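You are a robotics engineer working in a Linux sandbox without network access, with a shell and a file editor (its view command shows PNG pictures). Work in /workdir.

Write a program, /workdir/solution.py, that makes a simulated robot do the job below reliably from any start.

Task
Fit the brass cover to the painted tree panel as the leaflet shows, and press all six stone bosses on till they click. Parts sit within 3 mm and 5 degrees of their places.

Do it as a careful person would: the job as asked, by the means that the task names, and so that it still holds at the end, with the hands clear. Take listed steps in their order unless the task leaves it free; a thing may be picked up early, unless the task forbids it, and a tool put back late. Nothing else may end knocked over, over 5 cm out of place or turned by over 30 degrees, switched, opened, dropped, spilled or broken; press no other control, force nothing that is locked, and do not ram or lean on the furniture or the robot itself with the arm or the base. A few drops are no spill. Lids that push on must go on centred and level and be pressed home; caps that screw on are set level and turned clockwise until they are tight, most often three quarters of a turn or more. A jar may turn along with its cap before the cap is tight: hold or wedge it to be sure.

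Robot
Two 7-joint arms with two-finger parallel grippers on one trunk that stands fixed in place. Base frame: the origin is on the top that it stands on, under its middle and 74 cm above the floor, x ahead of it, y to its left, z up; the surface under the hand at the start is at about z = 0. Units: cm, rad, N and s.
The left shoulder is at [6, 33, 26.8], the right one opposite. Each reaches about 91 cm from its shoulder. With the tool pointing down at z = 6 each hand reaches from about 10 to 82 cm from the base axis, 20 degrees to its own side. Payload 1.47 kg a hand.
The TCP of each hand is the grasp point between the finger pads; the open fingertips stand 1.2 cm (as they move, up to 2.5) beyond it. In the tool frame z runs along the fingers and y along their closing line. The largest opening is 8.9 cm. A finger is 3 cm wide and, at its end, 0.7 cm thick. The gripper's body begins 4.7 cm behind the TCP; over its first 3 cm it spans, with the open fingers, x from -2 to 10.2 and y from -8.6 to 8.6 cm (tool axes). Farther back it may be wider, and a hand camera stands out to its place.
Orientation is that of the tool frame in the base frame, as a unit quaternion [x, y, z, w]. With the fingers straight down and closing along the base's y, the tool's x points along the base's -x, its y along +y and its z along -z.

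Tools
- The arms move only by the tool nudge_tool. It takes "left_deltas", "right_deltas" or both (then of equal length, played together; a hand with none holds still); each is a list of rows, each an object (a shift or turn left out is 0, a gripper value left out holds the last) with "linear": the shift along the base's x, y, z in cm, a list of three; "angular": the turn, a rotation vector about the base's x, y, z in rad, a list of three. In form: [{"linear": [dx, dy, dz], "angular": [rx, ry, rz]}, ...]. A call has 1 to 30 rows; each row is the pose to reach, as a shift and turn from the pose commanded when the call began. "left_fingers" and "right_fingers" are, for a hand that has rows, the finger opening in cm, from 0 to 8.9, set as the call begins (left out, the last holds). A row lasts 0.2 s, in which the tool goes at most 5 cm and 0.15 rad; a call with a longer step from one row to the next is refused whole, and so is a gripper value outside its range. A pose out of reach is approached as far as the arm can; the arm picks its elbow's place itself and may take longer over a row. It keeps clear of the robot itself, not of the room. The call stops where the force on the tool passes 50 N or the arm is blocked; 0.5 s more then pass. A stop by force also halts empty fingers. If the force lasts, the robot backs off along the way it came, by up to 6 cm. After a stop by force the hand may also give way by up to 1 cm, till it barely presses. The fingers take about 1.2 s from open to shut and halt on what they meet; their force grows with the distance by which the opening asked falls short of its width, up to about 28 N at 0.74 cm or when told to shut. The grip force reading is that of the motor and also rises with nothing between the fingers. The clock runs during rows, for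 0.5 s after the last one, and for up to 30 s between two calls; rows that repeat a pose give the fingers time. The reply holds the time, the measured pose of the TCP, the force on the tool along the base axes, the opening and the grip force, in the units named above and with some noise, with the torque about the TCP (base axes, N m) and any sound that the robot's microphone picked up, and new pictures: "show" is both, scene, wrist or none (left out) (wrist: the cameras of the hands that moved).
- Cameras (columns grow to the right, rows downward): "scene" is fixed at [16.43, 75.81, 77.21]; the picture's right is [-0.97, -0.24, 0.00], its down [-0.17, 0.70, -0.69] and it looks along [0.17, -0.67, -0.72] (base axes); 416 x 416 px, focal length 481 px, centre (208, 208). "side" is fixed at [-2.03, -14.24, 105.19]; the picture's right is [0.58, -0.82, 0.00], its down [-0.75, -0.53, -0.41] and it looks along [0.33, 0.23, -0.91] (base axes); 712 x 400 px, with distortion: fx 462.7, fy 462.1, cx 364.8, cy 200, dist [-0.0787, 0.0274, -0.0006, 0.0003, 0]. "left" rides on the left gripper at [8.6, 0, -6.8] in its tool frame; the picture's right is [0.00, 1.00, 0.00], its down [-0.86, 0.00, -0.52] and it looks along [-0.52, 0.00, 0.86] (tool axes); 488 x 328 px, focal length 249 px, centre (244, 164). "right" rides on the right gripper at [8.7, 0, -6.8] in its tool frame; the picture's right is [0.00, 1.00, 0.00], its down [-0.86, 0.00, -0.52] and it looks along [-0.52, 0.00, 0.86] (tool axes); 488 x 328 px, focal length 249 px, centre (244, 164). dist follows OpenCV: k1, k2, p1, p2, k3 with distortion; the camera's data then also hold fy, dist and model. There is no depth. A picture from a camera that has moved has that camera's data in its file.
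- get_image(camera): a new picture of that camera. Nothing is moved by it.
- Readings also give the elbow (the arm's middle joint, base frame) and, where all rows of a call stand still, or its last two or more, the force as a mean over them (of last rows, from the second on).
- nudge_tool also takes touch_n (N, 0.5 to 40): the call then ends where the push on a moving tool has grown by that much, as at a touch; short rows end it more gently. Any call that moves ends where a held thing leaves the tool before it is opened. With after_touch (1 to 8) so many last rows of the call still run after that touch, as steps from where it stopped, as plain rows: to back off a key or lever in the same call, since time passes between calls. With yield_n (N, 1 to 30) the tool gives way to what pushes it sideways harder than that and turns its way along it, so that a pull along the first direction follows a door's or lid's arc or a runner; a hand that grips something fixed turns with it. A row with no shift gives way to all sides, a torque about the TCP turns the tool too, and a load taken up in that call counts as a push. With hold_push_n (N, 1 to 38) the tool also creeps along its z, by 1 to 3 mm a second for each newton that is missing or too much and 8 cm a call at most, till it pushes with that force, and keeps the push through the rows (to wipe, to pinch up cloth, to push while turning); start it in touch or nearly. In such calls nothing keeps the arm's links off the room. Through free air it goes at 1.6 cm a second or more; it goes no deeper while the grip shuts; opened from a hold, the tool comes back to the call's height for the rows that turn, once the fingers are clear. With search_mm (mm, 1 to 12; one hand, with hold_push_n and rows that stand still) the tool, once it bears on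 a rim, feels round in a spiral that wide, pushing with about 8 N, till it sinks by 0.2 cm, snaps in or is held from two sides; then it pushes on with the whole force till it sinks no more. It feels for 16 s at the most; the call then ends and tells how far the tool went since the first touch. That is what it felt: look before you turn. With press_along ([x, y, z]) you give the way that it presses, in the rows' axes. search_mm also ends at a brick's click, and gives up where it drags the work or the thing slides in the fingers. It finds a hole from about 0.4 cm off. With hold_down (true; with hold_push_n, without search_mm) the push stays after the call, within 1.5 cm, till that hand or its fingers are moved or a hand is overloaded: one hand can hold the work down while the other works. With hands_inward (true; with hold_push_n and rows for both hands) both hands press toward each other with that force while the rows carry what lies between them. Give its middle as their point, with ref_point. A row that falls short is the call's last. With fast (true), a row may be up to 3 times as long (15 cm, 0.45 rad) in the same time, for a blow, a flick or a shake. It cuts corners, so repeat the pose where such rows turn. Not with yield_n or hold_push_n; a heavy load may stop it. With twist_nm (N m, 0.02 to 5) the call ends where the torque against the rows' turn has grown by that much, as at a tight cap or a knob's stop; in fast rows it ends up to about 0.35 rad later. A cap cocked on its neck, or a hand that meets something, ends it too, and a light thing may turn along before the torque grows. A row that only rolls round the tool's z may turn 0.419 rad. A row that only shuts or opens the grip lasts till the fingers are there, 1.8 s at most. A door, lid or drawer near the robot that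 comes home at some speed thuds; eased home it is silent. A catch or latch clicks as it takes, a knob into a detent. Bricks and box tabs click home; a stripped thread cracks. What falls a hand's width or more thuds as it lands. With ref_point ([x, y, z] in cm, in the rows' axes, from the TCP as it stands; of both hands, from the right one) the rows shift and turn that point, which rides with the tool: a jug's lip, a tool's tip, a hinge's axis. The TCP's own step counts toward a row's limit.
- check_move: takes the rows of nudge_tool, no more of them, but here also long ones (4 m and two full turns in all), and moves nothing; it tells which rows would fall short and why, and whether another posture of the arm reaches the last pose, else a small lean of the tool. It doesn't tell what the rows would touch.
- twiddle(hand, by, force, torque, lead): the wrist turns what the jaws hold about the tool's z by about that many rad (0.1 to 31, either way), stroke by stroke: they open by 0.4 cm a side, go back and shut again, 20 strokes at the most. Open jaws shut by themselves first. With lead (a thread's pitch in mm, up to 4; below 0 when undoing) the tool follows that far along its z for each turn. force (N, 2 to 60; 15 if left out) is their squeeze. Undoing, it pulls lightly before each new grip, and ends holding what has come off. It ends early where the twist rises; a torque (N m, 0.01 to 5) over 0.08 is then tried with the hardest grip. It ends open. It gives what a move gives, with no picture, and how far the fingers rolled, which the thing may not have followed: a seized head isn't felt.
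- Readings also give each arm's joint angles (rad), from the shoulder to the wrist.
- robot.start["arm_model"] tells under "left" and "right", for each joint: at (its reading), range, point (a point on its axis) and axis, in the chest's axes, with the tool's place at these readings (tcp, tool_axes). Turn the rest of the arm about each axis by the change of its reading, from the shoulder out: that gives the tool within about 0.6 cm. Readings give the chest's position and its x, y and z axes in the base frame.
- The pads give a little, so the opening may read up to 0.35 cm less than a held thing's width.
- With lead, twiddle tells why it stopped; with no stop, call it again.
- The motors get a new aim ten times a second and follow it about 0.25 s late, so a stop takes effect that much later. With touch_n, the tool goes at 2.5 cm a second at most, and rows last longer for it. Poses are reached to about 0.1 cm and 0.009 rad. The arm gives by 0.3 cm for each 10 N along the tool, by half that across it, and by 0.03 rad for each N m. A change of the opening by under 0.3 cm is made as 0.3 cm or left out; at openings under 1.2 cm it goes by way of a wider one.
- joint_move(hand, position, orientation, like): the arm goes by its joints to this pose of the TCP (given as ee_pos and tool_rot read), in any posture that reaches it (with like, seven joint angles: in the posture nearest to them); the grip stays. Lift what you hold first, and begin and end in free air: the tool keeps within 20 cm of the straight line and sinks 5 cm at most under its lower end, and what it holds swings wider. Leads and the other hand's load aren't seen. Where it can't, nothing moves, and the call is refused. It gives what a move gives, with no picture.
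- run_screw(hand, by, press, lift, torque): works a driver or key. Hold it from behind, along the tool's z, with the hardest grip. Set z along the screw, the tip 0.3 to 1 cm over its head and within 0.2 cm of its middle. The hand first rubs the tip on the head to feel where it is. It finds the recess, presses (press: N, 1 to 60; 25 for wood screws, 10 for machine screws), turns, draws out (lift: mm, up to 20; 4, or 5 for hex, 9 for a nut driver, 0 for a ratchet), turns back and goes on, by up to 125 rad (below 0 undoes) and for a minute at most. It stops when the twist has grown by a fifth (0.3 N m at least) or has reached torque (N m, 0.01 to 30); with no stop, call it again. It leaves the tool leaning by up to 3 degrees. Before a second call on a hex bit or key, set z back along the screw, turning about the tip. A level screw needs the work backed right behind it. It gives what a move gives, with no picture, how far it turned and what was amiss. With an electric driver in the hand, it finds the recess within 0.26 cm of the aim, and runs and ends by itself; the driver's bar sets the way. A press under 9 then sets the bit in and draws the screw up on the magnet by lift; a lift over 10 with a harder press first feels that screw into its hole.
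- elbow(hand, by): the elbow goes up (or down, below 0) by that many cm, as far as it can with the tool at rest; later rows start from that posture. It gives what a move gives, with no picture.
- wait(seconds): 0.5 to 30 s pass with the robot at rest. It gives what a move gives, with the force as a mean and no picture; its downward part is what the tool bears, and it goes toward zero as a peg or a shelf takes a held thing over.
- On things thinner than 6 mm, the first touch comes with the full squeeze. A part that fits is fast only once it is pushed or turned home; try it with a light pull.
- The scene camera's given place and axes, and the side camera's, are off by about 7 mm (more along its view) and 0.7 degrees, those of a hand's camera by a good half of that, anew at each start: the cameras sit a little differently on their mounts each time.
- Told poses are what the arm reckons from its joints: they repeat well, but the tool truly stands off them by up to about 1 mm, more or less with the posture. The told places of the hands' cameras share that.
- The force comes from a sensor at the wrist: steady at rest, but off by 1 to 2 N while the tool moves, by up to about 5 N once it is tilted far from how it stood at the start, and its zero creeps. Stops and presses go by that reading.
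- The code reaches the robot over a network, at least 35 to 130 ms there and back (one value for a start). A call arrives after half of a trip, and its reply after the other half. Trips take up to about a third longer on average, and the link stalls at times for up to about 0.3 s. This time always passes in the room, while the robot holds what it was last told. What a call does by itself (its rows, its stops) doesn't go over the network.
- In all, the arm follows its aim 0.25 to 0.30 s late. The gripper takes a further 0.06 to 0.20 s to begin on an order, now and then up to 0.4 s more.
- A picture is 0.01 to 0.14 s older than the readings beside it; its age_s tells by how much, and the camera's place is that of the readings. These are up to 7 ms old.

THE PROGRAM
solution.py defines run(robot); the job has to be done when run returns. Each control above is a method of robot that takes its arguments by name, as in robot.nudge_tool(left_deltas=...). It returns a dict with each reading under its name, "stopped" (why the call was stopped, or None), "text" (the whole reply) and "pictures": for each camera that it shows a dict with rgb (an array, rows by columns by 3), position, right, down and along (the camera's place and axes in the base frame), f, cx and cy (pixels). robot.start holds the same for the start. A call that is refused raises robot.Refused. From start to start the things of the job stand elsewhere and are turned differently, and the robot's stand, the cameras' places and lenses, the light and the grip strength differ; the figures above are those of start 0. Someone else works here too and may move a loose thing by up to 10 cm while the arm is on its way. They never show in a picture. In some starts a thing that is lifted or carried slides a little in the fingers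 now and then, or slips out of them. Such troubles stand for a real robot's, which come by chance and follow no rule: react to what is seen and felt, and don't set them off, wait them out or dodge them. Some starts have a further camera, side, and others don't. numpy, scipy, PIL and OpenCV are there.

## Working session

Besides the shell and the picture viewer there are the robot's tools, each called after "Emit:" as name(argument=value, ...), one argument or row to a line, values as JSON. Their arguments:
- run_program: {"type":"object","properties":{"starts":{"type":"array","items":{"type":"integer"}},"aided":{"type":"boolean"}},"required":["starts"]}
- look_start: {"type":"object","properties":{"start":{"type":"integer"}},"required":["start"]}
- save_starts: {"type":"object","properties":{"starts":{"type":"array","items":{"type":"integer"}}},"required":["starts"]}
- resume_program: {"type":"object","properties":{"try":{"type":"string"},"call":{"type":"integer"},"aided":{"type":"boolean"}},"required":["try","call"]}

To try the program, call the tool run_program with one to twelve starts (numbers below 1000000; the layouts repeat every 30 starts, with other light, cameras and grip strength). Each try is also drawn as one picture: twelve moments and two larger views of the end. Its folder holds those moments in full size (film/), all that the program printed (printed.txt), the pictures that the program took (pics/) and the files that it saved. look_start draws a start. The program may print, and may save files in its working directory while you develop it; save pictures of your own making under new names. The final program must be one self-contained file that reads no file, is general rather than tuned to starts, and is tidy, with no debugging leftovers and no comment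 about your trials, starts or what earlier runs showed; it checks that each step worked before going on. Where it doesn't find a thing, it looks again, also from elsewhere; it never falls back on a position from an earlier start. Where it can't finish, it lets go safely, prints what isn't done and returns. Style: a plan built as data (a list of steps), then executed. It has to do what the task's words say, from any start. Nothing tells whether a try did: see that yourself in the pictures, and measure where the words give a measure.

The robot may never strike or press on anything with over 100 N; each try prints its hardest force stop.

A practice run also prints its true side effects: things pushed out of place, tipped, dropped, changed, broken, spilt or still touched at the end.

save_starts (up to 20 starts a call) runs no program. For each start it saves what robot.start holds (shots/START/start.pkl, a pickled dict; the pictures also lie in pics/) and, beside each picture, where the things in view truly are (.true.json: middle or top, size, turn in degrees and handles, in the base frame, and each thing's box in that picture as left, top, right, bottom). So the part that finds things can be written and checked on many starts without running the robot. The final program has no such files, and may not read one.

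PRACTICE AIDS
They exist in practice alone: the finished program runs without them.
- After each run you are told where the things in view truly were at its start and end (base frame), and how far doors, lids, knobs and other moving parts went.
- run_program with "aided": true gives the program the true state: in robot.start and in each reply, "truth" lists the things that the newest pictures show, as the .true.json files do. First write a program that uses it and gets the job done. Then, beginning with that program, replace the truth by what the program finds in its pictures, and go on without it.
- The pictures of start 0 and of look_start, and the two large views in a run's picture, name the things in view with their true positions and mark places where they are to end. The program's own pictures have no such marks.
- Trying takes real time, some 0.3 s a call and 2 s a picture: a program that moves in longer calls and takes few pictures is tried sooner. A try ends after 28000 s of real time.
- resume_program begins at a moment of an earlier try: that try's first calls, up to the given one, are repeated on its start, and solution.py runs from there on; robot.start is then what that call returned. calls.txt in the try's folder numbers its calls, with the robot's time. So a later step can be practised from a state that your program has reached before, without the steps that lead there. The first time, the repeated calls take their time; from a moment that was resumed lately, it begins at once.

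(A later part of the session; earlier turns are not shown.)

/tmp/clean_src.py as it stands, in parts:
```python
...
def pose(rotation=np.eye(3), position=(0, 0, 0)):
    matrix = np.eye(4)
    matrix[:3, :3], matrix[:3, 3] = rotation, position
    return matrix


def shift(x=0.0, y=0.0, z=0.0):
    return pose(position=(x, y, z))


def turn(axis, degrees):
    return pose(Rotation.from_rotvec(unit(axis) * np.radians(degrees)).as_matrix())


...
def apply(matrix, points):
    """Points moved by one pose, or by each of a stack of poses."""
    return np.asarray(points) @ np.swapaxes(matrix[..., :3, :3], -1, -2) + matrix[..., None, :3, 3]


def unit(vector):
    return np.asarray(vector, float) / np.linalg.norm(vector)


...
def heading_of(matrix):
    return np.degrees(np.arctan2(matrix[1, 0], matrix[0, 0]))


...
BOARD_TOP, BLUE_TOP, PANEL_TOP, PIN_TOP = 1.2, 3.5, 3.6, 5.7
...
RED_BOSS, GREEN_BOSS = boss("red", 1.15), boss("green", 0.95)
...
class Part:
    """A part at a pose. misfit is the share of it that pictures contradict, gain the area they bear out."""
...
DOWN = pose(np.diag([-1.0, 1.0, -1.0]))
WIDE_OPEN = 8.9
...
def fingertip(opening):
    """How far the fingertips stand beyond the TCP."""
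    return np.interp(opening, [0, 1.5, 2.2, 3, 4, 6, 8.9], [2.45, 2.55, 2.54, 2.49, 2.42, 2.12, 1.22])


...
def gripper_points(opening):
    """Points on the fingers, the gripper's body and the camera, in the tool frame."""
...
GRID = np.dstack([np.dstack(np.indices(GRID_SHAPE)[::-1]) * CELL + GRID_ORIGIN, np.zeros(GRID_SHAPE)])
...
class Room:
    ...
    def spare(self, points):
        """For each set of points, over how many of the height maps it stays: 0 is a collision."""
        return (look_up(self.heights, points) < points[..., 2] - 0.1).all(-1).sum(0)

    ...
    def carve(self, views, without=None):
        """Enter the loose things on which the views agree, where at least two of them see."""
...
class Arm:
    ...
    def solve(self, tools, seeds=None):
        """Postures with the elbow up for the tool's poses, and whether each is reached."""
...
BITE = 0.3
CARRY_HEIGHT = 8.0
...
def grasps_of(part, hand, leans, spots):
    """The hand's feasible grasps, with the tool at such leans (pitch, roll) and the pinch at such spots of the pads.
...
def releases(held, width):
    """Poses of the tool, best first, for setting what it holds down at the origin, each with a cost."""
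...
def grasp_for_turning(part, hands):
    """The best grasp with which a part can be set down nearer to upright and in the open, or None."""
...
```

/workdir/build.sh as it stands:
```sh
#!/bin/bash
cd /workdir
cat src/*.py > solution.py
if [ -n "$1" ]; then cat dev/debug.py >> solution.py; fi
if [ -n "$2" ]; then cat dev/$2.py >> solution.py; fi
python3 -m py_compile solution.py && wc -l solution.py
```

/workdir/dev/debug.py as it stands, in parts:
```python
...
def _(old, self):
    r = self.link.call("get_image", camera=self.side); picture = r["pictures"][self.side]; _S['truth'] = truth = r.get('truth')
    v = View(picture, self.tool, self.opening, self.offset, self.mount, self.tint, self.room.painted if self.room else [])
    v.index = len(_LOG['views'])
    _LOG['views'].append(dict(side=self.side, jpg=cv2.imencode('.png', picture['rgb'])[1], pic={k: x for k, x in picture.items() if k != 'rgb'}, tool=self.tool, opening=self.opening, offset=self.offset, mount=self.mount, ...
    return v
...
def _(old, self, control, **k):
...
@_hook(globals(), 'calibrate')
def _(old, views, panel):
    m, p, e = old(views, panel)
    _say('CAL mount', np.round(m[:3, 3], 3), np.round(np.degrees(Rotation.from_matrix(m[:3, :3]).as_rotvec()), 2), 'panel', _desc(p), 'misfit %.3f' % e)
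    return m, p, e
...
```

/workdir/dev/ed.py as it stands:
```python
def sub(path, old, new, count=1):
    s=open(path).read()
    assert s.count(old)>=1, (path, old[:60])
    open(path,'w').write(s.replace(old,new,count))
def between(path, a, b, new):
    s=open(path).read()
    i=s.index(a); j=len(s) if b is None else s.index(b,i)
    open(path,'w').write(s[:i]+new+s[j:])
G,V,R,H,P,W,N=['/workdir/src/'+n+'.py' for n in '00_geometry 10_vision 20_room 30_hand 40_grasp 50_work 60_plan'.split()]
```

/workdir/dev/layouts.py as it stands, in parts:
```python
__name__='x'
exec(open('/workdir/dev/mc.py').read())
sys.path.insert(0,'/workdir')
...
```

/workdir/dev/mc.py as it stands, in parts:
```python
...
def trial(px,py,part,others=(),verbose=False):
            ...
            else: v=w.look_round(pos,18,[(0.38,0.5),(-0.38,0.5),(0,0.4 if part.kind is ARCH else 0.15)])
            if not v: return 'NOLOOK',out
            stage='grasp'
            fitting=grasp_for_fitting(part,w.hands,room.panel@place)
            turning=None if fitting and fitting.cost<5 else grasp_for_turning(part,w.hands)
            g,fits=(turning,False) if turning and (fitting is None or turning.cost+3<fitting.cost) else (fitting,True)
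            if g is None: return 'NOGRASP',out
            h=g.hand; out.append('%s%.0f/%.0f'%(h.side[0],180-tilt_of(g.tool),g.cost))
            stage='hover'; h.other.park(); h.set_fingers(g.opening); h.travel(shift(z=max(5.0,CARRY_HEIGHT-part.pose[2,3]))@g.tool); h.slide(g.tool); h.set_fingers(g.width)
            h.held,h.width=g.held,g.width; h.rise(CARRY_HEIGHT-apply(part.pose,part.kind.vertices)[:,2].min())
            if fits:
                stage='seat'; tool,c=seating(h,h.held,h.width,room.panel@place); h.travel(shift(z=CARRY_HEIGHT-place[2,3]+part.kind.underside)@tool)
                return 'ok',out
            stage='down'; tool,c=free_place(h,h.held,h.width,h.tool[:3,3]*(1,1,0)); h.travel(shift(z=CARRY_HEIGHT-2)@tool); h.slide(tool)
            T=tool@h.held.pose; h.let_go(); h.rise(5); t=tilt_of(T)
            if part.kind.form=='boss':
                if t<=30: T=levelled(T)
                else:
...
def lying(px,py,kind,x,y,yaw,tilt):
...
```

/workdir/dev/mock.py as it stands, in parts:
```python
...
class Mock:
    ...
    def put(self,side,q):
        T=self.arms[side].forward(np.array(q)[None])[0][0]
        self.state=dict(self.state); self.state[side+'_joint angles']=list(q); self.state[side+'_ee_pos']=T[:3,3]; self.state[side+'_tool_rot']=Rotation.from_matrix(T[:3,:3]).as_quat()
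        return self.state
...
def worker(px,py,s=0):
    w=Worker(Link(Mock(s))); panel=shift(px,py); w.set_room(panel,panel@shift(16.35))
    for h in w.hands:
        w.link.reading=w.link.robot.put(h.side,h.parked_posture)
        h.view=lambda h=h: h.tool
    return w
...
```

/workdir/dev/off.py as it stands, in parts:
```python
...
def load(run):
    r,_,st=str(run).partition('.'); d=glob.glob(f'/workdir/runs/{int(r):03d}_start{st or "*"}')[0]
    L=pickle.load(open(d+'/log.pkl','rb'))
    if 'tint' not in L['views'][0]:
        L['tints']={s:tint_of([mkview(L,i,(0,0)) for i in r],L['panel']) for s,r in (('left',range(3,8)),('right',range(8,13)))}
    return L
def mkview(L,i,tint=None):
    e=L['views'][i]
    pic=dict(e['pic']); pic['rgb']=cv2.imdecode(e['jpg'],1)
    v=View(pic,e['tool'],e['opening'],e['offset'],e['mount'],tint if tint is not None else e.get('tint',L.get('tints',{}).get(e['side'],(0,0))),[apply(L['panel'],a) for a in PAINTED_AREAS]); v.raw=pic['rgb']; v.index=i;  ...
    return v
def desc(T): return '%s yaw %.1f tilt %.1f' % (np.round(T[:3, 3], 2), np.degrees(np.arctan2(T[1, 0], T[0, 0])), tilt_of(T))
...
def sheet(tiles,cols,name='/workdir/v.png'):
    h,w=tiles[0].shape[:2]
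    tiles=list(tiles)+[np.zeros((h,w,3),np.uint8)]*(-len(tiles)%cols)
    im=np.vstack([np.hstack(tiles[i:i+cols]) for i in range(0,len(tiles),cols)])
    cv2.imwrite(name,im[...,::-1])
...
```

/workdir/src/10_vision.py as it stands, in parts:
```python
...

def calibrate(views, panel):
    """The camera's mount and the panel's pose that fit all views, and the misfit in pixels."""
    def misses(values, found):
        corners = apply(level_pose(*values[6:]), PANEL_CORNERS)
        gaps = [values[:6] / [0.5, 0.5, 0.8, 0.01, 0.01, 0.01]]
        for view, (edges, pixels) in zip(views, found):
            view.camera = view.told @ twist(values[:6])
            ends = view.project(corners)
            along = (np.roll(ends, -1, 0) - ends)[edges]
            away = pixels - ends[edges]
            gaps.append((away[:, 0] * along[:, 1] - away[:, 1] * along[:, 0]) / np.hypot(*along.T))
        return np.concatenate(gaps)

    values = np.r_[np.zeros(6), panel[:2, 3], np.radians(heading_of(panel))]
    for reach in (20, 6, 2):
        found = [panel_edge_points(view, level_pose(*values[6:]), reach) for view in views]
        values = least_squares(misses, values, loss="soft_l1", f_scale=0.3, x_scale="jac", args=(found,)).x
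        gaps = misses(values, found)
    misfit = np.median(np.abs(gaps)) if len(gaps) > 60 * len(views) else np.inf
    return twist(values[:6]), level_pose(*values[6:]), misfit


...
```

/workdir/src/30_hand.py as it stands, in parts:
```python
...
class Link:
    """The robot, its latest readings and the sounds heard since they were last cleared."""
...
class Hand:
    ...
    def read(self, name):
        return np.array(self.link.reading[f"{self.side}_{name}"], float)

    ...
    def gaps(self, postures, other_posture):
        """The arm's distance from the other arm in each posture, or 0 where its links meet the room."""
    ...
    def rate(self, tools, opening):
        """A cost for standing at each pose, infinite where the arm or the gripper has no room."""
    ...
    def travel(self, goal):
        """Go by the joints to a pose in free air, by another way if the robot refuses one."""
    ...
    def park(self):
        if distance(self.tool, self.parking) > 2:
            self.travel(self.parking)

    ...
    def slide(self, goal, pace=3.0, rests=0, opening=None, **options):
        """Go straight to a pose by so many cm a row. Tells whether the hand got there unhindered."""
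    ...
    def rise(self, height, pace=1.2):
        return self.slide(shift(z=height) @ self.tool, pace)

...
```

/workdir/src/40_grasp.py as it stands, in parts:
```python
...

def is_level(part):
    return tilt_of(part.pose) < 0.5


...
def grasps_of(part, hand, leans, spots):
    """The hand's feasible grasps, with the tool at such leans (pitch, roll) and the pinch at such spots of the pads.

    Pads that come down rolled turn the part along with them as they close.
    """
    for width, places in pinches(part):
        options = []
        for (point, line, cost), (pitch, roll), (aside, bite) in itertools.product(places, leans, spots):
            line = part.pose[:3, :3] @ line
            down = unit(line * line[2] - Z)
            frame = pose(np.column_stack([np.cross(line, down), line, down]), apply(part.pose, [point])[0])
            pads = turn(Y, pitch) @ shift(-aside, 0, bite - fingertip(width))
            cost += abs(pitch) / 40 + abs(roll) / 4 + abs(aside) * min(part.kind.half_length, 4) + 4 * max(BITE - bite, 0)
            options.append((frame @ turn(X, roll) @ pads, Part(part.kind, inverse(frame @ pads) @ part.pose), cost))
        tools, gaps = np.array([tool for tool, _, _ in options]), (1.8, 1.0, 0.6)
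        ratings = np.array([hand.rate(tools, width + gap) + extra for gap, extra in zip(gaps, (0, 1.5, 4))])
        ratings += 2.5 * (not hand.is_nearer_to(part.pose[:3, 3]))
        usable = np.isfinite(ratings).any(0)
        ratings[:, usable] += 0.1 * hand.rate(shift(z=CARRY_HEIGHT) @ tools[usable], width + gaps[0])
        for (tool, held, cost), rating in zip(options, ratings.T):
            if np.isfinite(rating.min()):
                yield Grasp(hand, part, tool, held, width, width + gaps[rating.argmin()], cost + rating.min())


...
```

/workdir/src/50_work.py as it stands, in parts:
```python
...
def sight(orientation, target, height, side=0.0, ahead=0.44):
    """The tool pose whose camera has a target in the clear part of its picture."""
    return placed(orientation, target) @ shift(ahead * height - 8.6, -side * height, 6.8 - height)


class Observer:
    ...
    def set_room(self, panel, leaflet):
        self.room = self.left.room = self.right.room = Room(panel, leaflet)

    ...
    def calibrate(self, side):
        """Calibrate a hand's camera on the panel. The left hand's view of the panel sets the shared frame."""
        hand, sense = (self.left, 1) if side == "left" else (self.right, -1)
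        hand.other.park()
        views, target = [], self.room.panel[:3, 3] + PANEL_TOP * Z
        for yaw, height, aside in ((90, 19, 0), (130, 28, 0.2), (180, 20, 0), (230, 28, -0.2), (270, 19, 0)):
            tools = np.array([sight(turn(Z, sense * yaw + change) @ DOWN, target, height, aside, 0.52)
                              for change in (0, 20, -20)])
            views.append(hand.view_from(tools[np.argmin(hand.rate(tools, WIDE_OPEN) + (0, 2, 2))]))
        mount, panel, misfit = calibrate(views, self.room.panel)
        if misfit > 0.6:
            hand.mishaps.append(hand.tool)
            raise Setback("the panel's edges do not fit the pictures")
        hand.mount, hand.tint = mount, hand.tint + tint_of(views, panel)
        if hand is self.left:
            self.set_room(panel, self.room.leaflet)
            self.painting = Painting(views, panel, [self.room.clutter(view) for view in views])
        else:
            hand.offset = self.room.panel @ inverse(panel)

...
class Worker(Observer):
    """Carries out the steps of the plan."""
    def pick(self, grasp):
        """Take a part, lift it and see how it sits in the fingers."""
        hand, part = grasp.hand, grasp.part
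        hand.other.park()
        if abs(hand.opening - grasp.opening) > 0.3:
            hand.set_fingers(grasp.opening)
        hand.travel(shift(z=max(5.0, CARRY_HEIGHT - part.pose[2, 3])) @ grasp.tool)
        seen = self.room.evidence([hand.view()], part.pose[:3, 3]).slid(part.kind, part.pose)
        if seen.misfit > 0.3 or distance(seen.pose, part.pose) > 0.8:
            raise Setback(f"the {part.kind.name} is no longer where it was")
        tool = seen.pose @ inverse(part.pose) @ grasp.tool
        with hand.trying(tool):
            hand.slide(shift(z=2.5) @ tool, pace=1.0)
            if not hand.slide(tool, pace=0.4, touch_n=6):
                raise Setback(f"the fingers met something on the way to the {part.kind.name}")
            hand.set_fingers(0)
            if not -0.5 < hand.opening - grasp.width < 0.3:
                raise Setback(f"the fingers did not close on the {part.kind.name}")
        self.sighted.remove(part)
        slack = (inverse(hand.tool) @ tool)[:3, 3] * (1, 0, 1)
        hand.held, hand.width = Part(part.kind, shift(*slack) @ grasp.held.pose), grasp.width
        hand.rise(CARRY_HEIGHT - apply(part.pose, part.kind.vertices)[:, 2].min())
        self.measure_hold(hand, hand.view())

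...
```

```bash
cd /workdir && cat > /tmp/t1.py <<'E'
__name__='x'
exec(open('/workdir/dev/mc.py').read())
L=load('17.29')
w=Worker(Link(Mock(29))); w.set_room(L['panel'],L['leaflet']); room=w.room
for h in w.hands: w.link.reading=w.link.robot.put(h.side,h.parked_posture)
f=L['fits'][74]; part=Part(RED_BOSS,f['pose'])
vs=[mkview(L,i) for i in f['views']]
def rep(tag):
    for h in w.hands:
        spots = [(0, BITE), (0, 0.6), (0, 0.1)] + [(aside, bite) for aside in (-1.0, 1.0) for bite in (0.1, 0.3, 0.5)]
        leans = [(pitch, 0) for pitch in (0, -10, -20, 10, 20, 35, 50, 60)]
        gs=sorted(grasps_of(part,h,leans,spots),key=lambda g:g.cost)
        print(tag,h.side,len(gs),[(desc(g.tool),round(g.cost,1),round(min([c for c,_ in releases(g.held,g.width)],default=np.inf),1)) for g in gs[:3]])
    g=grasp_for_turning(part,w.hands); print(g and (g.hand.side,desc(g.tool),g.cost))
rep('empty')
room.carve(vs); room.carve(vs,without=part)
rep('carved')
r,c=np.nonzero(room.loose); print(np.unique(np.round(GRID[r,c,:2]),axis=0).tolist())
sheet([v.raw for v in vs],3)
E
python3 /tmp/t1.py
```

```text
empty left 0 []
empty right 0 []
None
carved left 0 []
carved right 0 []
None
[]
```

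View /workdir/v.png

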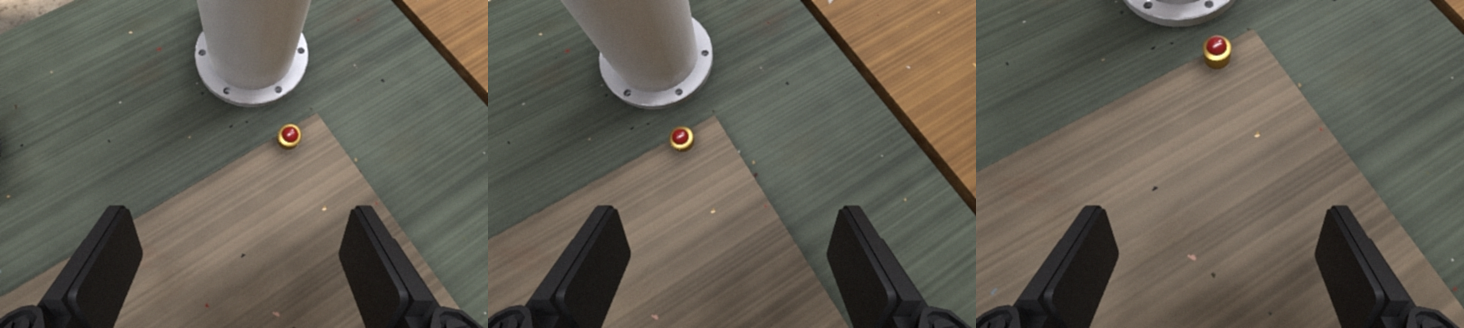

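```bash
cd /workdir && cat > /tmp/t2.py <<'E'
__name__='x'
exec(open('/workdir/dev/mc.py').read())
w=worker(30.9,-5); room=w.room
for x in (16.8,16.1,15.5):
  part=Part(RED_BOSS,shift(x,30.65,1.85))
  for h in w.hands:
    for pitch in (20,35,50,60,70):
        tools=np.array([shift(x,30.65,1.85)@turn(Z,yaw)@DOWN@turn(Y,pitch)@shift(0,0,0.3-fingertip(2.3)) for yaw in range(0,360,15)])
        sp=room.spare(apply(tools,gripper_points(2.9)))
        q,ok=h.arm.solve(tools); g=h.gaps(q,h.other.parked_posture)
        print(x,h.side,pitch,' '.join('%d:%d/%.1f'%(15*i,sp[i],g[i]) for i in range(24) if ok[i] and sp[i]>0), '| unreach',[15*i for i in range(24) if not ok[i] and sp[i]>0])
E
python3 /tmp/t2.py; grep -h "REFUSED" runs/01[4-7]*/printed.txt | head -20; grep -h "refused" runs/01[0-7]*/printed.txt | cut -c1-220 | sort | uniq -c | sort -rn | head
```

```text
16.8 left 20  | unreach []
16.8 left 35  | unreach []
16.8 left 50  | unreach []
16.8 left 60  | unreach []
16.8 left 70  | unreach []
16.8 right 20  | unreach []
16.8 right 35  | unreach []
16.8 right 50  | unreach []
16.8 right 60  | unreach []
16.8 right 70  | unreach []
16.1 left 20  | unreach []
16.1 left 35  | unreach []
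16.1 left 50  | unreach []
16.1 left 60  | unreach []
16.1 left 70  | unreach []
16.1 right 20  | unreach []
16.1 right 35  | unreach []
16.1 right 50  | unreach []
16.1 right 60  | unreach []
16.1 right 70  | unreach []
15.5 left 20  | unreach []
15.5 left 35  | unreach []
15.5 left 50  | unreach []
15.5 left 60  | unreach []
15.5 left 70  | unreach []
15.5 right 20  | unreach []
15.5 right 35  | unreach []
15.5 right 50  | unreach []
15.5 right 60  | unreach []
15.5 right 70  | unreach []
   REFUSED joint_move {'position': [32.96, 20.23, 9.96], 'like': [1.19, 0.6, -0.05, 2.37, 0.1, -0.87, 0.01]}
   REFUSED joint_move {'position': [32.96, 20.23, 9.96], 'like': [1.19, 0.6, -0.05, 2.37, 0.1, -0.87, 0.01]}
   REFUSED joint_move {'position': [29.85, 20.22, 21.96], 'like': [1.29, 0.2, -0.03, 2.46, 0.35, -0.58, -0.18]}
     50 SETBACK joint_move was refused: it found no way there; nothing moved
     18 bottom right red boss: joint_move was refused: it found no way there; nothing moved
     14 set the bottom right red stone boss: joint_move was refused: it found no way there; nothing moved
     12 set the bottom left red stone boss: joint_move was refused: it found no way there; nothing moved
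      2 Stopped: joint_move was refused: it found no way there; nothing moved
      1 bottom left red boss: joint_move was refused: it found no way there; nothing moved
```

```bash
cd /workdir && cat > /tmp/t2.py <<'E'
__name__='x'
exec(open('/workdir/dev/mc.py').read())
w=worker(30.9,-5); room=w.room
for x in (16.8,16.1,15.5):
  for h in w.hands[1:]:
    for pitch in (20,35,42,50,60,70):
      for aside,bite in ((0,.3),(-1,.1),(-1,.5),(1,.1),(1,.5),(-1.3,0.1),(1.3,0.1)):
        tools=np.array([shift(x,30.65,1.85)@turn(Z,yaw)@DOWN@turn(Y,pitch)@shift(-aside,0,bite-fingertip(2.3)) for yaw in range(0,360,15)])
        pts=apply(tools,gripper_points(2.9))
        sp=room.spare(pts); low=pts[...,2].min()
        q,ok=h.arm.solve(tools); g=h.gaps(q,h.other.parked_posture)
        if sp.any(): print(x,h.side,pitch,aside,bite,'low %.2f'%low,' '.join('%d:%d/%.1f'%(15*i,sp[i],g[i]) for i in range(24) if ok[i] and sp[i]>0 and g[i]>10), '| unreach',[15*i for i in range(24) if not ok[i] and sp[i]>0])
E
python3 /tmp/t2.py
```

```text
16.8 right 50 -1 0.1 low 1.43 0:1/14.6 345:2/14.7 | unreach []
16.8 right 50 -1.3 0.1 low 1.66 345:2/14.5 | unreach []
16.8 right 60 -1 0.1 low 1.39 285:1/14.1 300:1/15.0 315:2/15.6 330:4/16.0 345:4/16.1 | unreach [0, 15, 30, 45]
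16.8 right 60 -1.3 0.1 low 1.65 285:1/14.0 300:1/14.8 315:2/15.5 330:4/15.8 345:4/16.0 | unreach [0, 15, 30, 45]
16.8 right 70 -1 0.1 low 0.91  | unreach [45, 60]
16.8 right 70 -1.3 0.1 low 1.19  | unreach [45, 60]
16.1 right 60 -1 0.1 low 1.39 315:1/14.9 330:2/15.3 345:3/15.5 | unreach [0]
16.1 right 60 -1.3 0.1 low 1.65 330:1/15.2 345:3/15.3 | unreach [0]
15.5 right 60 -1 0.1 low 1.39 345:1/14.9 | unreach []
15.5 right 60 -1.3 0.1 low 1.65 345:1/14.7 | unreach []
```

```bash
cd /workdir && cat > /tmp/t2.py <<'E'
__name__='x'
exec(open('/workdir/dev/mc.py').read())
w=worker(30.9,-5); room=w.room; h=w.right
for x in (16.8,16.1,15.5):
  for yaw in (315,330,345,0):
    T=shift(x,30.65,1.85)@turn(Z,yaw)@DOWN@turn(Y,60)@shift(1,0,0.1-fingertip(2.3))
    tools=np.array([T,shift(z=4)@T,shift(z=8)@T,shift(*9*unit(Z-T[:3,2]))@T])
    q,ok=h.arm.solve(tools); g=h.gaps(q,h.other.parked_posture)
    print(x,yaw,room.spare(apply(tools,gripper_points(2.9))),room.spare(apply(tools,gripper_points(4.1))),ok,g,q[0],q[2])
print(h.arm.limits.T)
E
python3 /tmp/t2.py
```

```text
16.8 315 [2 2 2 5] [2 2 2 5] [ True  True  True  True] [15.58 14.36 12.04 15.58] [ 0.81  0.81  0.41  1.76  1.28  0.74 -2.36] [ 0.89  0.61  0.3   1.81  1.29  0.84 -2.22]
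16.8 330 [4 4 4 5] [4 4 4 5] [ True  True  True  True] [15.98 14.96 12.75 16.58] [ 0.81  0.94  0.38  1.53  0.95  0.98 -2.24] [ 0.85  0.76  0.31  1.57  1.    1.08 -2.15]
16.8 345 [4 4 4 5] [4 4 4 5] [ True  True  True  True] [16.14 15.43 13.3  17.34] [ 0.88  1.12  0.32  1.16  0.75  1.3  -2.18] [ 0.89  0.96  0.29  1.21  0.79  1.37 -2.11]
16.8 0 [4 4 4 5] [4 4 4 5] [False False False False] [15.97 15.59 13.55 16.94] [ 0.99  1.56  0.46  0.34  0.46  1.76 -2.04] [ 0.99  1.41  0.37  0.39  0.57  1.83 -1.98]
16.1 315 [1 1 1 5] [0 0 0 5] [ True  True  True  True] [14.94 13.85 11.43 14.97] [ 0.82  0.8   0.4   1.77  1.3   0.74 -2.37] [ 0.9   0.6   0.3   1.82  1.31  0.84 -2.23]
16.1 330 [2 2 2 5] [2 2 2 5] [ True  True  True  True] [15.31 14.43 12.12 15.93] [ 0.82  0.93  0.38  1.54  0.97  0.97 -2.24] [ 0.86  0.75  0.31  1.59  1.01  1.07 -2.16]
16.1 345 [3 3 3 5] [4 4 4 5] [ True  True  True  True] [15.46 14.89 12.67 16.69] [ 0.89  1.1   0.32  1.19  0.76  1.28 -2.18] [ 0.89  0.94  0.29  1.24  0.8   1.36 -2.11]
16.1 0 [2 2 2 5] [2 2 2 5] [False False False False] [15.29 15.17 13.05 16.39] [ 1.    1.53  0.4   0.39  0.51  1.74 -2.05] [ 1.01  1.38  0.3   0.44  0.64  1.82 -2.  ]
15.5 315 [0 0 0 5] [0 0 0 5] [ True  True  True  True] [14.39 13.43 10.91 14.45] [ 0.83  0.8   0.4   1.78  1.32  0.73 -2.38] [ 0.91  0.59  0.29  1.83  1.32  0.83 -2.24]
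15.5 330 [0 0 0 5] [0 0 0 5] [ True  True  True  True] [14.74 13.99 11.6  15.38] [ 0.83  0.92  0.38  1.56  0.98  0.96 -2.25] [ 0.87  0.74  0.31  1.6   1.02  1.06 -2.16]
15.5 345 [1 1 1 5] [2 2 2 5] [ True  True  True  True] [14.87 14.45 12.14 16.13] [ 0.89  1.09  0.33  1.21  0.76  1.27 -2.19] [ 0.9   0.93  0.29  1.26  0.81  1.35 -2.12]
15.5 0 [0 0 0 5] [0 0 0 5] [False  True  True False] [14.74 14.77 12.53 15.9 ] [ 1.02  1.52  0.34  0.39  0.57  1.75 -2.06] [ 1.    1.3   0.29  0.58  0.65  1.76 -2.03]
[[-3.05 -2.02 -3.05 -0.05 -3.05 -1.66 -3.05]
 [ 3.05  2.06  3.05  3.16  3.05  3.11  3.05]]
```

```bash
cd /workdir && for d in runs/01[0-7]_start*; do echo $(basename $d) $(grep "^CAL" $d/printed.txt | sed 's/.*panel \[\(.*\) 0\. *\] yaw \([-0-9.]*\).*misfit/\1 yaw \2 m/' | tr '\n' '|'); done | awk -F_ '!s[$2]++'
```

```text
010_start0 CAL mount [-0.24 0.04 0.61] [-0.03 -0.18 0.09] panel [35.87 0. ] -0.12 misfit 0.148|CAL mount [ 0.15 -0.17 0.18] [0.02 0.36 0.21] panel [35.86 -0.04] -0.08 misfit 0.195|
010_start1 CAL mount [ 0.29 0.35 -0.97] [-0.09 0.5 -0.19] panel [30.88 -5.02] -0.07 misfit 0.164|CAL mount [ 0.47 0.02 -0.29] [-0.22 -0.07 -0.56] panel [30.91 -4.93] 0.50 misfit 0.185|
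010_start11 CAL mount [ 0.43 0.19 -0.15] [-0.41 0.03 -0.2 ] panel [ 35.95 -15.04] 0.11 misfit 0.133|CAL mount [-0.15 -0.54 -0.53] [ 0.4 -0.12 -0.24] panel [ 35.91 -15.01] 0.19 misfit 0.173|
010_start12 CAL mount [ 0.11 -0.35 0.4 ] [-0.32 -0.36 0.38] panel [30.98 -4.96] 0.04 misfit 0.251|CAL mount [0.03 0.1 0.29] [ 0.14 -0.33 0.11] panel [30.92 -4.98] 0.26 misfit 0.142|
010_start13 CAL mount [-0.12 0.06 -0.08] [-0.23 0.24 -0.39] panel [35.91 -4.94] 0.22 misfit 0.177|CAL mount [0.03 0.01 0.11] [0.12 0.54 0.47] panel [35.88 -4.97] 0.02 misfit 0.123|
010_start14 CAL mount [-0.23 0.26 0.24] [ 0.59 -0.01 0.09] panel [ 35.97 -10.04] 0.14 misfit 0.185|CAL mount [0.14 0.55 0.34] [ 0.23 -0.1 -0.16] panel [ 35.94 -10.01] -0.19 misfit 0.177|
010_start15 CAL mount [-0.2 -0.02 0.97] [ 0.53 -0.16 -0.09] panel [ 35.95 -10.13] -0.07 misfit 0.169|CAL mount [0.27 0.14 0.89] [ 0.31 -0.16 -0.08] panel [ 35.94 -10.03] 0.19 misfit 0.299|
010_start16 CAL mount [ 0.18 -0.34 -0.98] [-0.03 0.34 -0.27] panel [30.88 -5. ] 0.28 misfit 0.128|CAL mount [ 0.3 -0.19 0.48] [ 0.2 -0.19 -0.62] panel [30.92 -5. ] 0.21 misfit 0.108|
010_start2 CAL mount [0.06 0.11 0.59] [-0.09 -0.01 -0.41] panel [ 35.92 -10.04] 0.15 misfit 0.160|CAL mount [ 0.02 -0.01 0.32] [-0.24 0.04 0.45] panel [35.91 -9.98] 0.06 misfit 0.206|
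010_start20 CAL mount [-0.04 -0.2 0.3 ] [-0.39 0.32 -0.6 ] panel [35.87 -0.04] 0.25 misfit 0.133|CAL mount [-0.23 -0.34 -0.27] [0.05 0.25 0.42] panel [35.91 0.03] 0.01 misfit 0.146|
010_start22 CAL mount [-0.18 -0.18 0.29] [-0.1 0.11 0.01] panel [30.76 0.09] 0.13 misfit 0.243|CAL mount [-0.3 -0.63 -0.04] [ 0.13 0.17 -0.02] panel [30.92 0.08] -0.04 misfit 0.156|
010_start23 CAL mount [-0.1 -0.43 -0.57] [ 0.09 0.06 -0.19] panel [35.91 0.04] 0.03 misfit 0.175|CAL mount [ 0.06 0.05 -0.6 ] [-0.02 -0.22 -0.16] panel [35.98 0.03] -0.00 misfit 0.155|
011_start25 CAL mount [ 0.76 -0.49 -0.15] [-0.32 -0.54 0.06] panel [30.9 -5.04] -0.42 misfit 0.191|CAL mount [ 0.2 0.31 -0.36] [ 0.34 -0.19 0.1 ] panel [30.93 -5.12] -0.23 misfit 0.185|
012_start22 30.7 0.08 yaw -0.0 m 0.176|30.92 0.08 yaw 0.2 m 0.187|
012_start25 30.92 -5.03 yaw -0.2 m 0.165|30.95 -5.09 yaw 0.2 m 0.205|
013_start22
015_start0 35.88 0. yaw 0.2 m 0.175|35.88 -0.03 yaw -0.0 m 0.244|
015_start1 30.9 -5.02 yaw 0.0 m 0.141|30.89 -4.94 yaw 0.2 m 0.162|
015_start11 35.92 -15.01 yaw 0.1 m 0.134| 35.92 -15.01 yaw 0.2 m 0.162|
015_start12 30.98 -4.97 yaw -0.1 m 0.172|30.9 -4.98 yaw 0.2 m 0.174|
015_start14 35.97 -10.06 yaw 0.2 m 0.165|35.95 -9.99 yaw 0.2 m 0.128|
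015_start15 35.97 -10.13 yaw 0.2 m 0.255| 35.9 -10.04 yaw 0.2 m 0.166|
015_start2 35.92 -10.04 yaw -0.0 m 0.167|35.92 -9.96 yaw 0.0 m 0.299|
015_start20 35.85 -0.03 yaw 0.1 m 0.196|35.92 0.03 yaw -0.1 m 0.111|
015_start22 30.74 0.07 yaw -0.1 m 0.234|30.93 0.1 yaw 0.2 m 0.179|
015_start25 30.92 -5.05 yaw -0.1 m 0.244|30.93 -5.12 yaw -0.3 m 0.243|
015_start27 35.89 -10.02 yaw 0.4 m 0.165| 35.86 -10.03 yaw 0.1 m 0.158|
015_start29 30.94 -4.91 yaw 0.1 m 0.175|30.92 -4.96 yaw 0.0 m 0.232|
016_start0 35.86 -0.01 yaw 0.1 m 0.147|35.87 -0.05 yaw -0.1 m 0.186|
016_start12 30.99 -4.96 yaw -0.0 m 0.164|30.91 -4.98 yaw 0.2 m 0.168|
016_start14 35.97 -10.07 yaw 0.4 m 0.192| 35.93 -10.01 yaw 0.1 m 0.132|
016_start16 30.86 -4.98 yaw 0.0 m 0.193|30.9 -5.01 yaw -0.1 m 0.118|
016_start22 30.71 0.1 yaw -0.3 m 0.278|30.94 0.11 yaw 0.0 m 0.173|
016_start28 30.92 -5.05 yaw -0.1 m 0.167|30.88 -5.02 yaw 0.2 m 0.114|
016_start29 30.97 -4.9 yaw 0.5 m 0.168|30.93 -4.96 yaw -0.1 m 0.201|
016_start7 30.94 0.06 yaw 0.3 m 0.105|30.88 0.04 yaw 0.4 m 0.223|
017_start0 35.86 -0. yaw -0.1 m 0.184|35.88 -0.03 yaw -0.2 m 0.250|
017_start12 30.97 -4.96 yaw -0.2 m 0.207|30.91 -5. yaw 0.5 m 0.169|
017_start14 35.96 -10.05 yaw 0.1 m 0.180| 35.93 -10.01 yaw 0.0 m 0.121|
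017_start16 30.88 -4.98 yaw 0.1 m 0.118|30.94 -4.98 yaw 0.2 m 0.225|
017_start22 30.74 0.08 yaw 0.2 m 0.209|30.91 0.11 yaw 0.4 m 0.254|
017_start29 30.96 -4.91 yaw 0.6 m 0.221|30.92 -4.98 yaw -0.3 m 0.211|
017_start3 35.91 -9.97 yaw 0.2 m 0.161|35.85 -9.91 yaw -0.0 m 0.132|
017_start4 35.82 0.1 yaw 0.4 m 0.150|35.85 0.04 yaw -0.0 m 0.187|
```

```bash
cd /workdir && python3 - <<'E'
exec(open('dev/ed.py').read())
sub(V,'''def calibrate(views, panel):
    """The camera's mount and the panel's pose that fit all views, and the misfit in pixels."""''','''def calibrate(views, panel, leeway):
    """The camera's mount and the panel's pose, turned within a leeway, that fit all views, and the misfit in pixels."""''')
sub(V,"        gaps = [values[:6] / [0.5, 0.5, 0.8, 0.01, 0.01, 0.01]]\n","        gaps = [values[:6] / [0.5, 0.5, 0.8, 0.01, 0.01, 0.01], (values[8:] - heading) / leeway]\n")
sub(V,"    values = np.r_[np.zeros(6), panel[:2, 3], np.radians(heading_of(panel))]\n","    heading = np.radians(heading_of(panel))\n    values = np.r_[np.zeros(6), panel[:2, 3], heading]\n")
sub(W,"((90, 19, 0), (130, 28, 0.2), (180, 20, 0), (230, 28, -0.2), (270, 19, 0))","((90, 19, 0), (130, 28, 0.35), (180, 20, 0), (230, 28, -0.35), (270, 19, 0))")
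sub(W,"calibrate(views, self.room.panel)","calibrate(views, self.room.panel, 1.0 if hand is self.left else 1e-4)")
sub('/workdir/dev/debug.py',"def _(old, views, panel):\n    m, p, e = old(views, panel)","def _(old, views, panel, *a):\n    m, p, e = old(views, panel, *a)")
sub(P,'''def is_level(part):''','''def hovering(tools, height):
    """Poses that much higher, and drawn back the more they lean."""
    above = tools.copy()
    above[..., :3, 3] += height * (Z - tools[..., :3, 2] * (0.6, 0.6, 0))
    return above


def is_level(part):''')
sub(P,"hand.rate(shift(z=CARRY_HEIGHT) @ tools[usable], width + gaps[0])","hand.rate(hovering(tools[usable], CARRY_HEIGHT), width + gaps[0])")
sub(W,"hand.travel(shift(z=max(5.0, CARRY_HEIGHT - part.pose[2, 3])) @ grasp.tool)","hand.travel(hovering(grasp.tool, max(5.0, CARRY_HEIGHT - part.pose[2, 3])))")
sub(W,"        hand.rise(CARRY_HEIGHT - apply(part.pose, part.kind.vertices)[:, 2].min())\n","        hand.rise(1.5)\n        hand.slide(hovering(tool, CARRY_HEIGHT - apply(part.pose, part.kind.vertices)[:, 2].min()), pace=1.2)\n")
sub('/workdir/dev/mc.py',"h.travel(shift(z=max(5.0,CARRY_HEIGHT-part.pose[2,3]))@g.tool)","h.travel(hovering(g.tool,max(5.0,CARRY_HEIGHT-part.pose[2,3])))")
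sub('/workdir/dev/mc.py',"h.rise(CARRY_HEIGHT-apply(part.pose,part.kind.vertices)[:,2].min())","h.slide(hovering(g.tool,CARRY_HEIGHT-apply(part.pose,part.kind.vertices)[:,2].min()))")
E
cat > /tmp/t3.py <<'E'
__name__='x'
exec(open('/workdir/dev/mc.py').read())
for px in (30.9,35.9):
  for py in (-15,-5,5):
    w=worker(px,py); w.set_room(shift(px,py),shift(px+15,py)); line=[]
    for hand,sense in ((w.left,1),(w.right,-1)):
        hand.other.park(); target=w.room.panel[:3,3]+PANEL_TOP*Z
        for yaw,height,aside in ((90, 19, 0), (130, 28, 0.35), (180, 20, 0), (230, 28, -0.35), (270, 19, 0)):
            tools=np.array([sight(turn(Z, sense * yaw + change) @ DOWN, target, height, aside, 0.52) for change in (0, 20, -20)])
            r=hand.rate(tools, WIDE_OPEN) + (0, 2, 2); T=tools[r.argmin()]; hand.travel(T); line.append('%.1f'%r.min()+(str(np.round(T[:2,3]-target[:2])) if aside else ''))
    print(px,py,*line)
for x,y,t in ((16.1,30.65,0),(15.5,30.65,0),(14.5,28,0),(16.5,33,0),(17,34,90)):
    print(x,y,trial(30.9,-5,Part(RED_BOSS,shift(x,y,1.85 if x>15 else 0.65)) if t==0 else lying(30.9,-5,RED_BOSS,x+0.3,y-1,40,t)))
E
python3 /tmp/t3.py
```

```text
30.9 -15 0.1 0.0[11.  2.] 0.2 0.3[11. -2.] 1.0 0.5 0.0[-4. 11.] 0.3 0.8[ -4. -11.] 0.8
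30.9 -5 0.1 0.0[11.  2.] 0.1 0.3[11. -2.] 0.7 0.1 0.0[-4. 11.] 0.1 0.3[ -4. -11.] 0.4
30.9 5 0.1 0.0[11.  2.] 0.1 0.2[11. -2.] 0.4 0.1 0.0[-4. 11.] 0.1 0.3[ -4. -11.] 0.7
35.9 -15 0.1 0.0[11.  2.] 0.1 0.3[11. -2.] 0.7 0.1 0.0[-4. 11.] 0.1 0.3[ -4. -11.] 0.4
35.9 -5 0.1 0.0[11.  2.] 0.1 0.2[11. -2.] 0.4 0.1 0.0[-4. 11.] 0.1 0.2[ -4. -11.] 0.3
35.9 5 0.1 0.0[11.  2.] 0.1 0.2[11. -2.] 0.3 0.1 0.0[-4. 11.] 0.1 0.3[ -4. -11.] 0.4
16.1 30.65 ('ok', ['r60/9', 'l0/1'])
15.5 30.65 ('ok', ['r60/12', 'l0/1'])
14.5 28 ('NOGRASP', [])
16.5 33 ('ok', ['r60/11', 'l0/1'])
17 34 ('ok', ['l61/9', 'l0/1'])
```

```bash
cd /workdir && python3 - <<'E'
exec(open('dev/ed.py').read())
sub(W,"((90, 19, 0), (130, 28, 0.35), (180, 20, 0), (230, 28, -0.35), (270, 19, 0))","((90, 19, 0), (130, 28, -0.35), (180, 20, 0), (230, 28, 0.35), (270, 19, 0))")
sub(W,"target, height, aside, 0.52)","target, height, sense * aside, 0.52)")
E
./build.sh dev; for s in 0 12 16 22 4 29; do echo == $s; grep -B7 -A3 "^SETBACK the" runs/017_start$s/printed.txt | grep -v "SUR#" | cut -c1-170 | head -12; done
```

```text
1828 solution.py
== 0
   .428 t640 nudge r  -> [31.22, -17.97, 6.55] F[0.3, 0.3, -0.3] w3.60 
   .429 t642 nudge r {'touch_n': 6} -> [31.29, -17.95, 4.02] F[0.3, 0.3, -0.4] w3.60 
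   .430 t644 nudge r {'right_fingers': 0.0} -> [31.29, -17.95, 4.0] F[0.2, 0.1, -0.6] w1.92 
   .431 t646 nudge r  -> [31.28, -17.97, 10.82] F[0.2, 0.2, -1.2] w1.92 
 FIT#60 brass arch [111] [ 31.94 -14.51   8.59] yaw -102.0 tilt 0.1 moved [-0.05 -0.01 -0.02] [-0.   0.1 -0.4] misfit 0.006 gain 0.71
 HOLD brass arch v111 () changed [-0.01 -0.05  0.02] tilt 0.1 ERR(tool) [ 0.02  0.11 -0.01] brass a yaw 167.0 tilt 0
   .433 t648 joint r  -> [39.41, -4.36, 11.78] F[-0.9, 1.2, -0.8] w0.00 stopped (right hand): the held thing left the tool; the commanded pose
SETBACK the brass arch slipped out of the fingers
lay the arch: the brass arch slipped out of the fingers
   .434 t650 nudge r {'right_fingers': 8.9} -> [39.51, -4.55, 11.85] F[0.1, 0.5, -0.6] w8.88 
   .435 t652 joint r  -> [40.24, -23.6, 27.21] F[0.3, 0.5, -0.7] w8.88 
== 12
   .354 t531 joint l  -> [55.12, 23.2, 34.43] F[-0.5, 0.0, 0.1] w3.60 
   .355 t534 joint l  -> [33.85, -20.8, 22.22] F[-0.5, -0.2, 0.3] w3.60 
   .356 t535 joint l  -> [22.72, -27.83, 10.18] F[-0.4, 0.4, 0.4] w3.60 
 FIT#50 brass arch [94] [ 19.67 -28.52   1.8 ] yaw 9.6 tilt 0.0 moved [ 0.31 -0.08  0.  ] [ 0.   0.  -0.3] misfit 0.021 gain 0.83
   .358 t537 nudge l  -> [23.12, -28.04, 6.65] F[-0.3, 0.2, 0.4] w3.60 
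   .359 t539 nudge l {'touch_n': 6} -> [23.08, -27.94, 4.02] F[-0.5, 0.0, 1.0] w3.60 
   .360 t541 nudge l {'left_fingers': 0.0} -> [23.07, -27.95, 4.02] F[-0.6, 0.1, 0.8] w0.00 
SETBACK the fingers did not close on the brass arch
lay the arch: the fingers did not close on the brass arch
   .361 t542 nudge l {'left_fingers': 0.8} -> [23.07, -27.95, 4.02] F[-0.5, 0.1, 0.8] w0.80 
   .362 t544 nudge l  -> [23.02, -27.94, 11.49] F[-0.5, 0.2, 0.2] w0.80 
== 16
   .277 t425 nudge l {'left_fingers': 4.1} -> [31.92, 7.98, 13.12] F[-0.2, -0.3, 0.3] w4.09 
   .278 t427 joint l  -> [28.99, 7.82, 11.73] F[0.0, -0.4, 0.3] w4.09 
   .279 t429 joint l  -> [26.02, 8.0, 10.26] F[0.1, -0.3, 0.1] w4.09 
 FIT#41 red stone boss [78] [26.01  8.03  1.85] yaw -138.2 tilt 0.0 moved [-0.05  0.02  0.  ] [ 0.  0. -0.] misfit 0.069 gain 1.22
   .281 t431 nudge l  -> [25.97, 8.08, 6.56] F[0.0, -0.1, 0.2] w4.09 
   .282 t433 nudge l {'touch_n': 6} -> [25.99, 8.03, 4.11] F[0.0, -0.2, 0.4] w4.09 
   .283 t434 nudge l {'left_fingers': 0.0} -> [26.01, 7.99, 4.13] F[0.1, -0.2, 0.2] w0.00 
SETBACK the fingers did not close on the red stone boss
set the top right red stone boss: the fingers did not close on the red stone boss
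   .284 t435 nudge l {'left_fingers': 0.8} -> [26.01, 7.99, 4.13] F[0.0, -0.2, 0.1] w0.79 
   .285 t437 nudge l  -> [25.99, 8.04, 11.48] F[-0.2, 0.0, 0.0] w0.79 
== 22
   .253 t384 nudge l {'left_fingers': 4.1} -> [30.11, 36.59, 13.0] F[0.4, -0.2, 0.1] w4.11 
   .254 t385 joint l  -> [36.06, 36.48, 10.23] F[0.1, 0.0, 0.4] w4.11 
 FIT#38 red stone boss [73] [36.09 36.47  1.85] yaw 0.0 tilt 0.0 moved [ 0.01 -0.02  0.  ] [0. 0. 0.] misfit 0.025 gain 1.38
   .256 t387 nudge l  -> [36.12, 36.5, 6.6] F[0.1, -0.2, 0.3] w4.11 
   .257 t389 nudge l {'touch_n': 6} -> [36.05, 36.44, 4.09] F[0.2, -0.2, 0.1] w4.11 
   .258 t390 nudge l {'left_fingers': 0.0} -> [36.05, 36.44, 4.09] F[0.3, -0.4, 0.3] w2.28 
   .259 t392 nudge l  -> [36.05, 36.43, 10.09] F[0.2, -0.2, 0.0] w0.00 stopped in row 6 (left hand): the held thing left the tool; the comman
SETBACK the red stone boss slipped out of the fingers
set the top right red stone boss: the red stone boss slipped out of the fingers
   .260 t393 nudge l {'left_fingers': 0.8} -> [36.05, 36.42, 10.09] F[0.2, -0.1, -0.1] w0.80 
   .261 t394 nudge l  -> [36.01, 36.44, 11.52] F[-0.1, -0.1, 0.0] w0.80 
== 4
PICK right short brass strip tool [ 45.65 -18.41   4.03] yaw 87.6 tilt 180.0 held [-1.8   0.    2.23] yaw 0.0 tilt 180.0 open 4.2 cost 0.5
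   .125 t189 nudge r {'right_fingers': 4.2} -> [50.43, -12.25, 19.0] F[-0.2, 0.0, 0.2] w4.15 
   .126 t191 joint r  -> [45.54, -18.53, 10.23] F[-0.4, -0.1, 0.2] w4.15 
 FIT#20 short brass strip [45] [ 45.6  -20.23   1.8 ] yaw 87.8 tilt 0.0 moved [-0.02 -0.03  0.  ] [0.  0.  0.2] misfit 0.005 gain 0.96
   .128 t192 nudge r  -> [45.59, -18.53, 6.52] F[-0.3, 0.1, -0.2] w4.15 
   .129 t194 nudge r {'touch_n': 6} -> [45.56, -18.57, 4.0] F[-0.3, 0.3, 0.1] w4.15 
   .130 t195 nudge r {'right_fingers': 0.0} -> [45.56, -18.57, 4.12] F[-0.5, 0.5, -0.1] w0.00 
SETBACK the fingers did not close on the short brass strip
lay the top short strip: the fingers did not close on the short brass strip
   .131 t196 nudge r {'right_fingers': 0.8} -> [45.56, -18.57, 4.11] F[-0.1, 0.4, 0.1] w0.82 
   .132 t198 nudge r  -> [45.58, -18.55, 11.48] F[-0.4, 0.2, 0.2] w0.82 
== 29
PICK left long brass strip tool [29.35  8.95  4.03] yaw -20.7 tilt 180.0 held [-1.8   0.    2.23] yaw 0.0 tilt 180.0 open 4.2 cost 0.9
   .167 t273 nudge l {'left_fingers': 4.2} -> [23.54, 0.78, 19.02] F[0.2, 0.3, 0.0] w4.17 
   .168 t274 joint l  -> [29.31, 8.95, 10.23] F[0.1, 0.2, 0.1] w4.17 
 FIT#32 long brass strip [63] [27.64  9.45  1.8 ] yaw -20.5 tilt 0.0 moved [ 0.02 -0.14  0.  ] [0.  0.  0.2] misfit 0.003 gain 0.98
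   .170 t276 nudge l  -> [29.36, 8.82, 6.55] F[0.1, 0.0, 0.0] w4.17 
   .171 t278 nudge l {'touch_n': 6} -> [29.34, 8.84, 3.98] F[0.1, 0.3, 0.1] w4.17 
   .172 t279 nudge l {'left_fingers': 0.0} -> [29.33, 8.85, 3.99] F[0.3, 0.2, 0.1] w0.00 
SETBACK the fingers did not close on the long brass strip
lay the left long strip: the fingers did not close on the long brass strip
   .173 t281 nudge l {'left_fingers': 0.8} -> [29.33, 8.84, 3.99] F[0.2, 0.1, 0.2] w0.82 
   .174 t283 nudge l  -> [29.27, 8.87, 11.57] F[0.1, -0.1, 0.2] w0.82 
```

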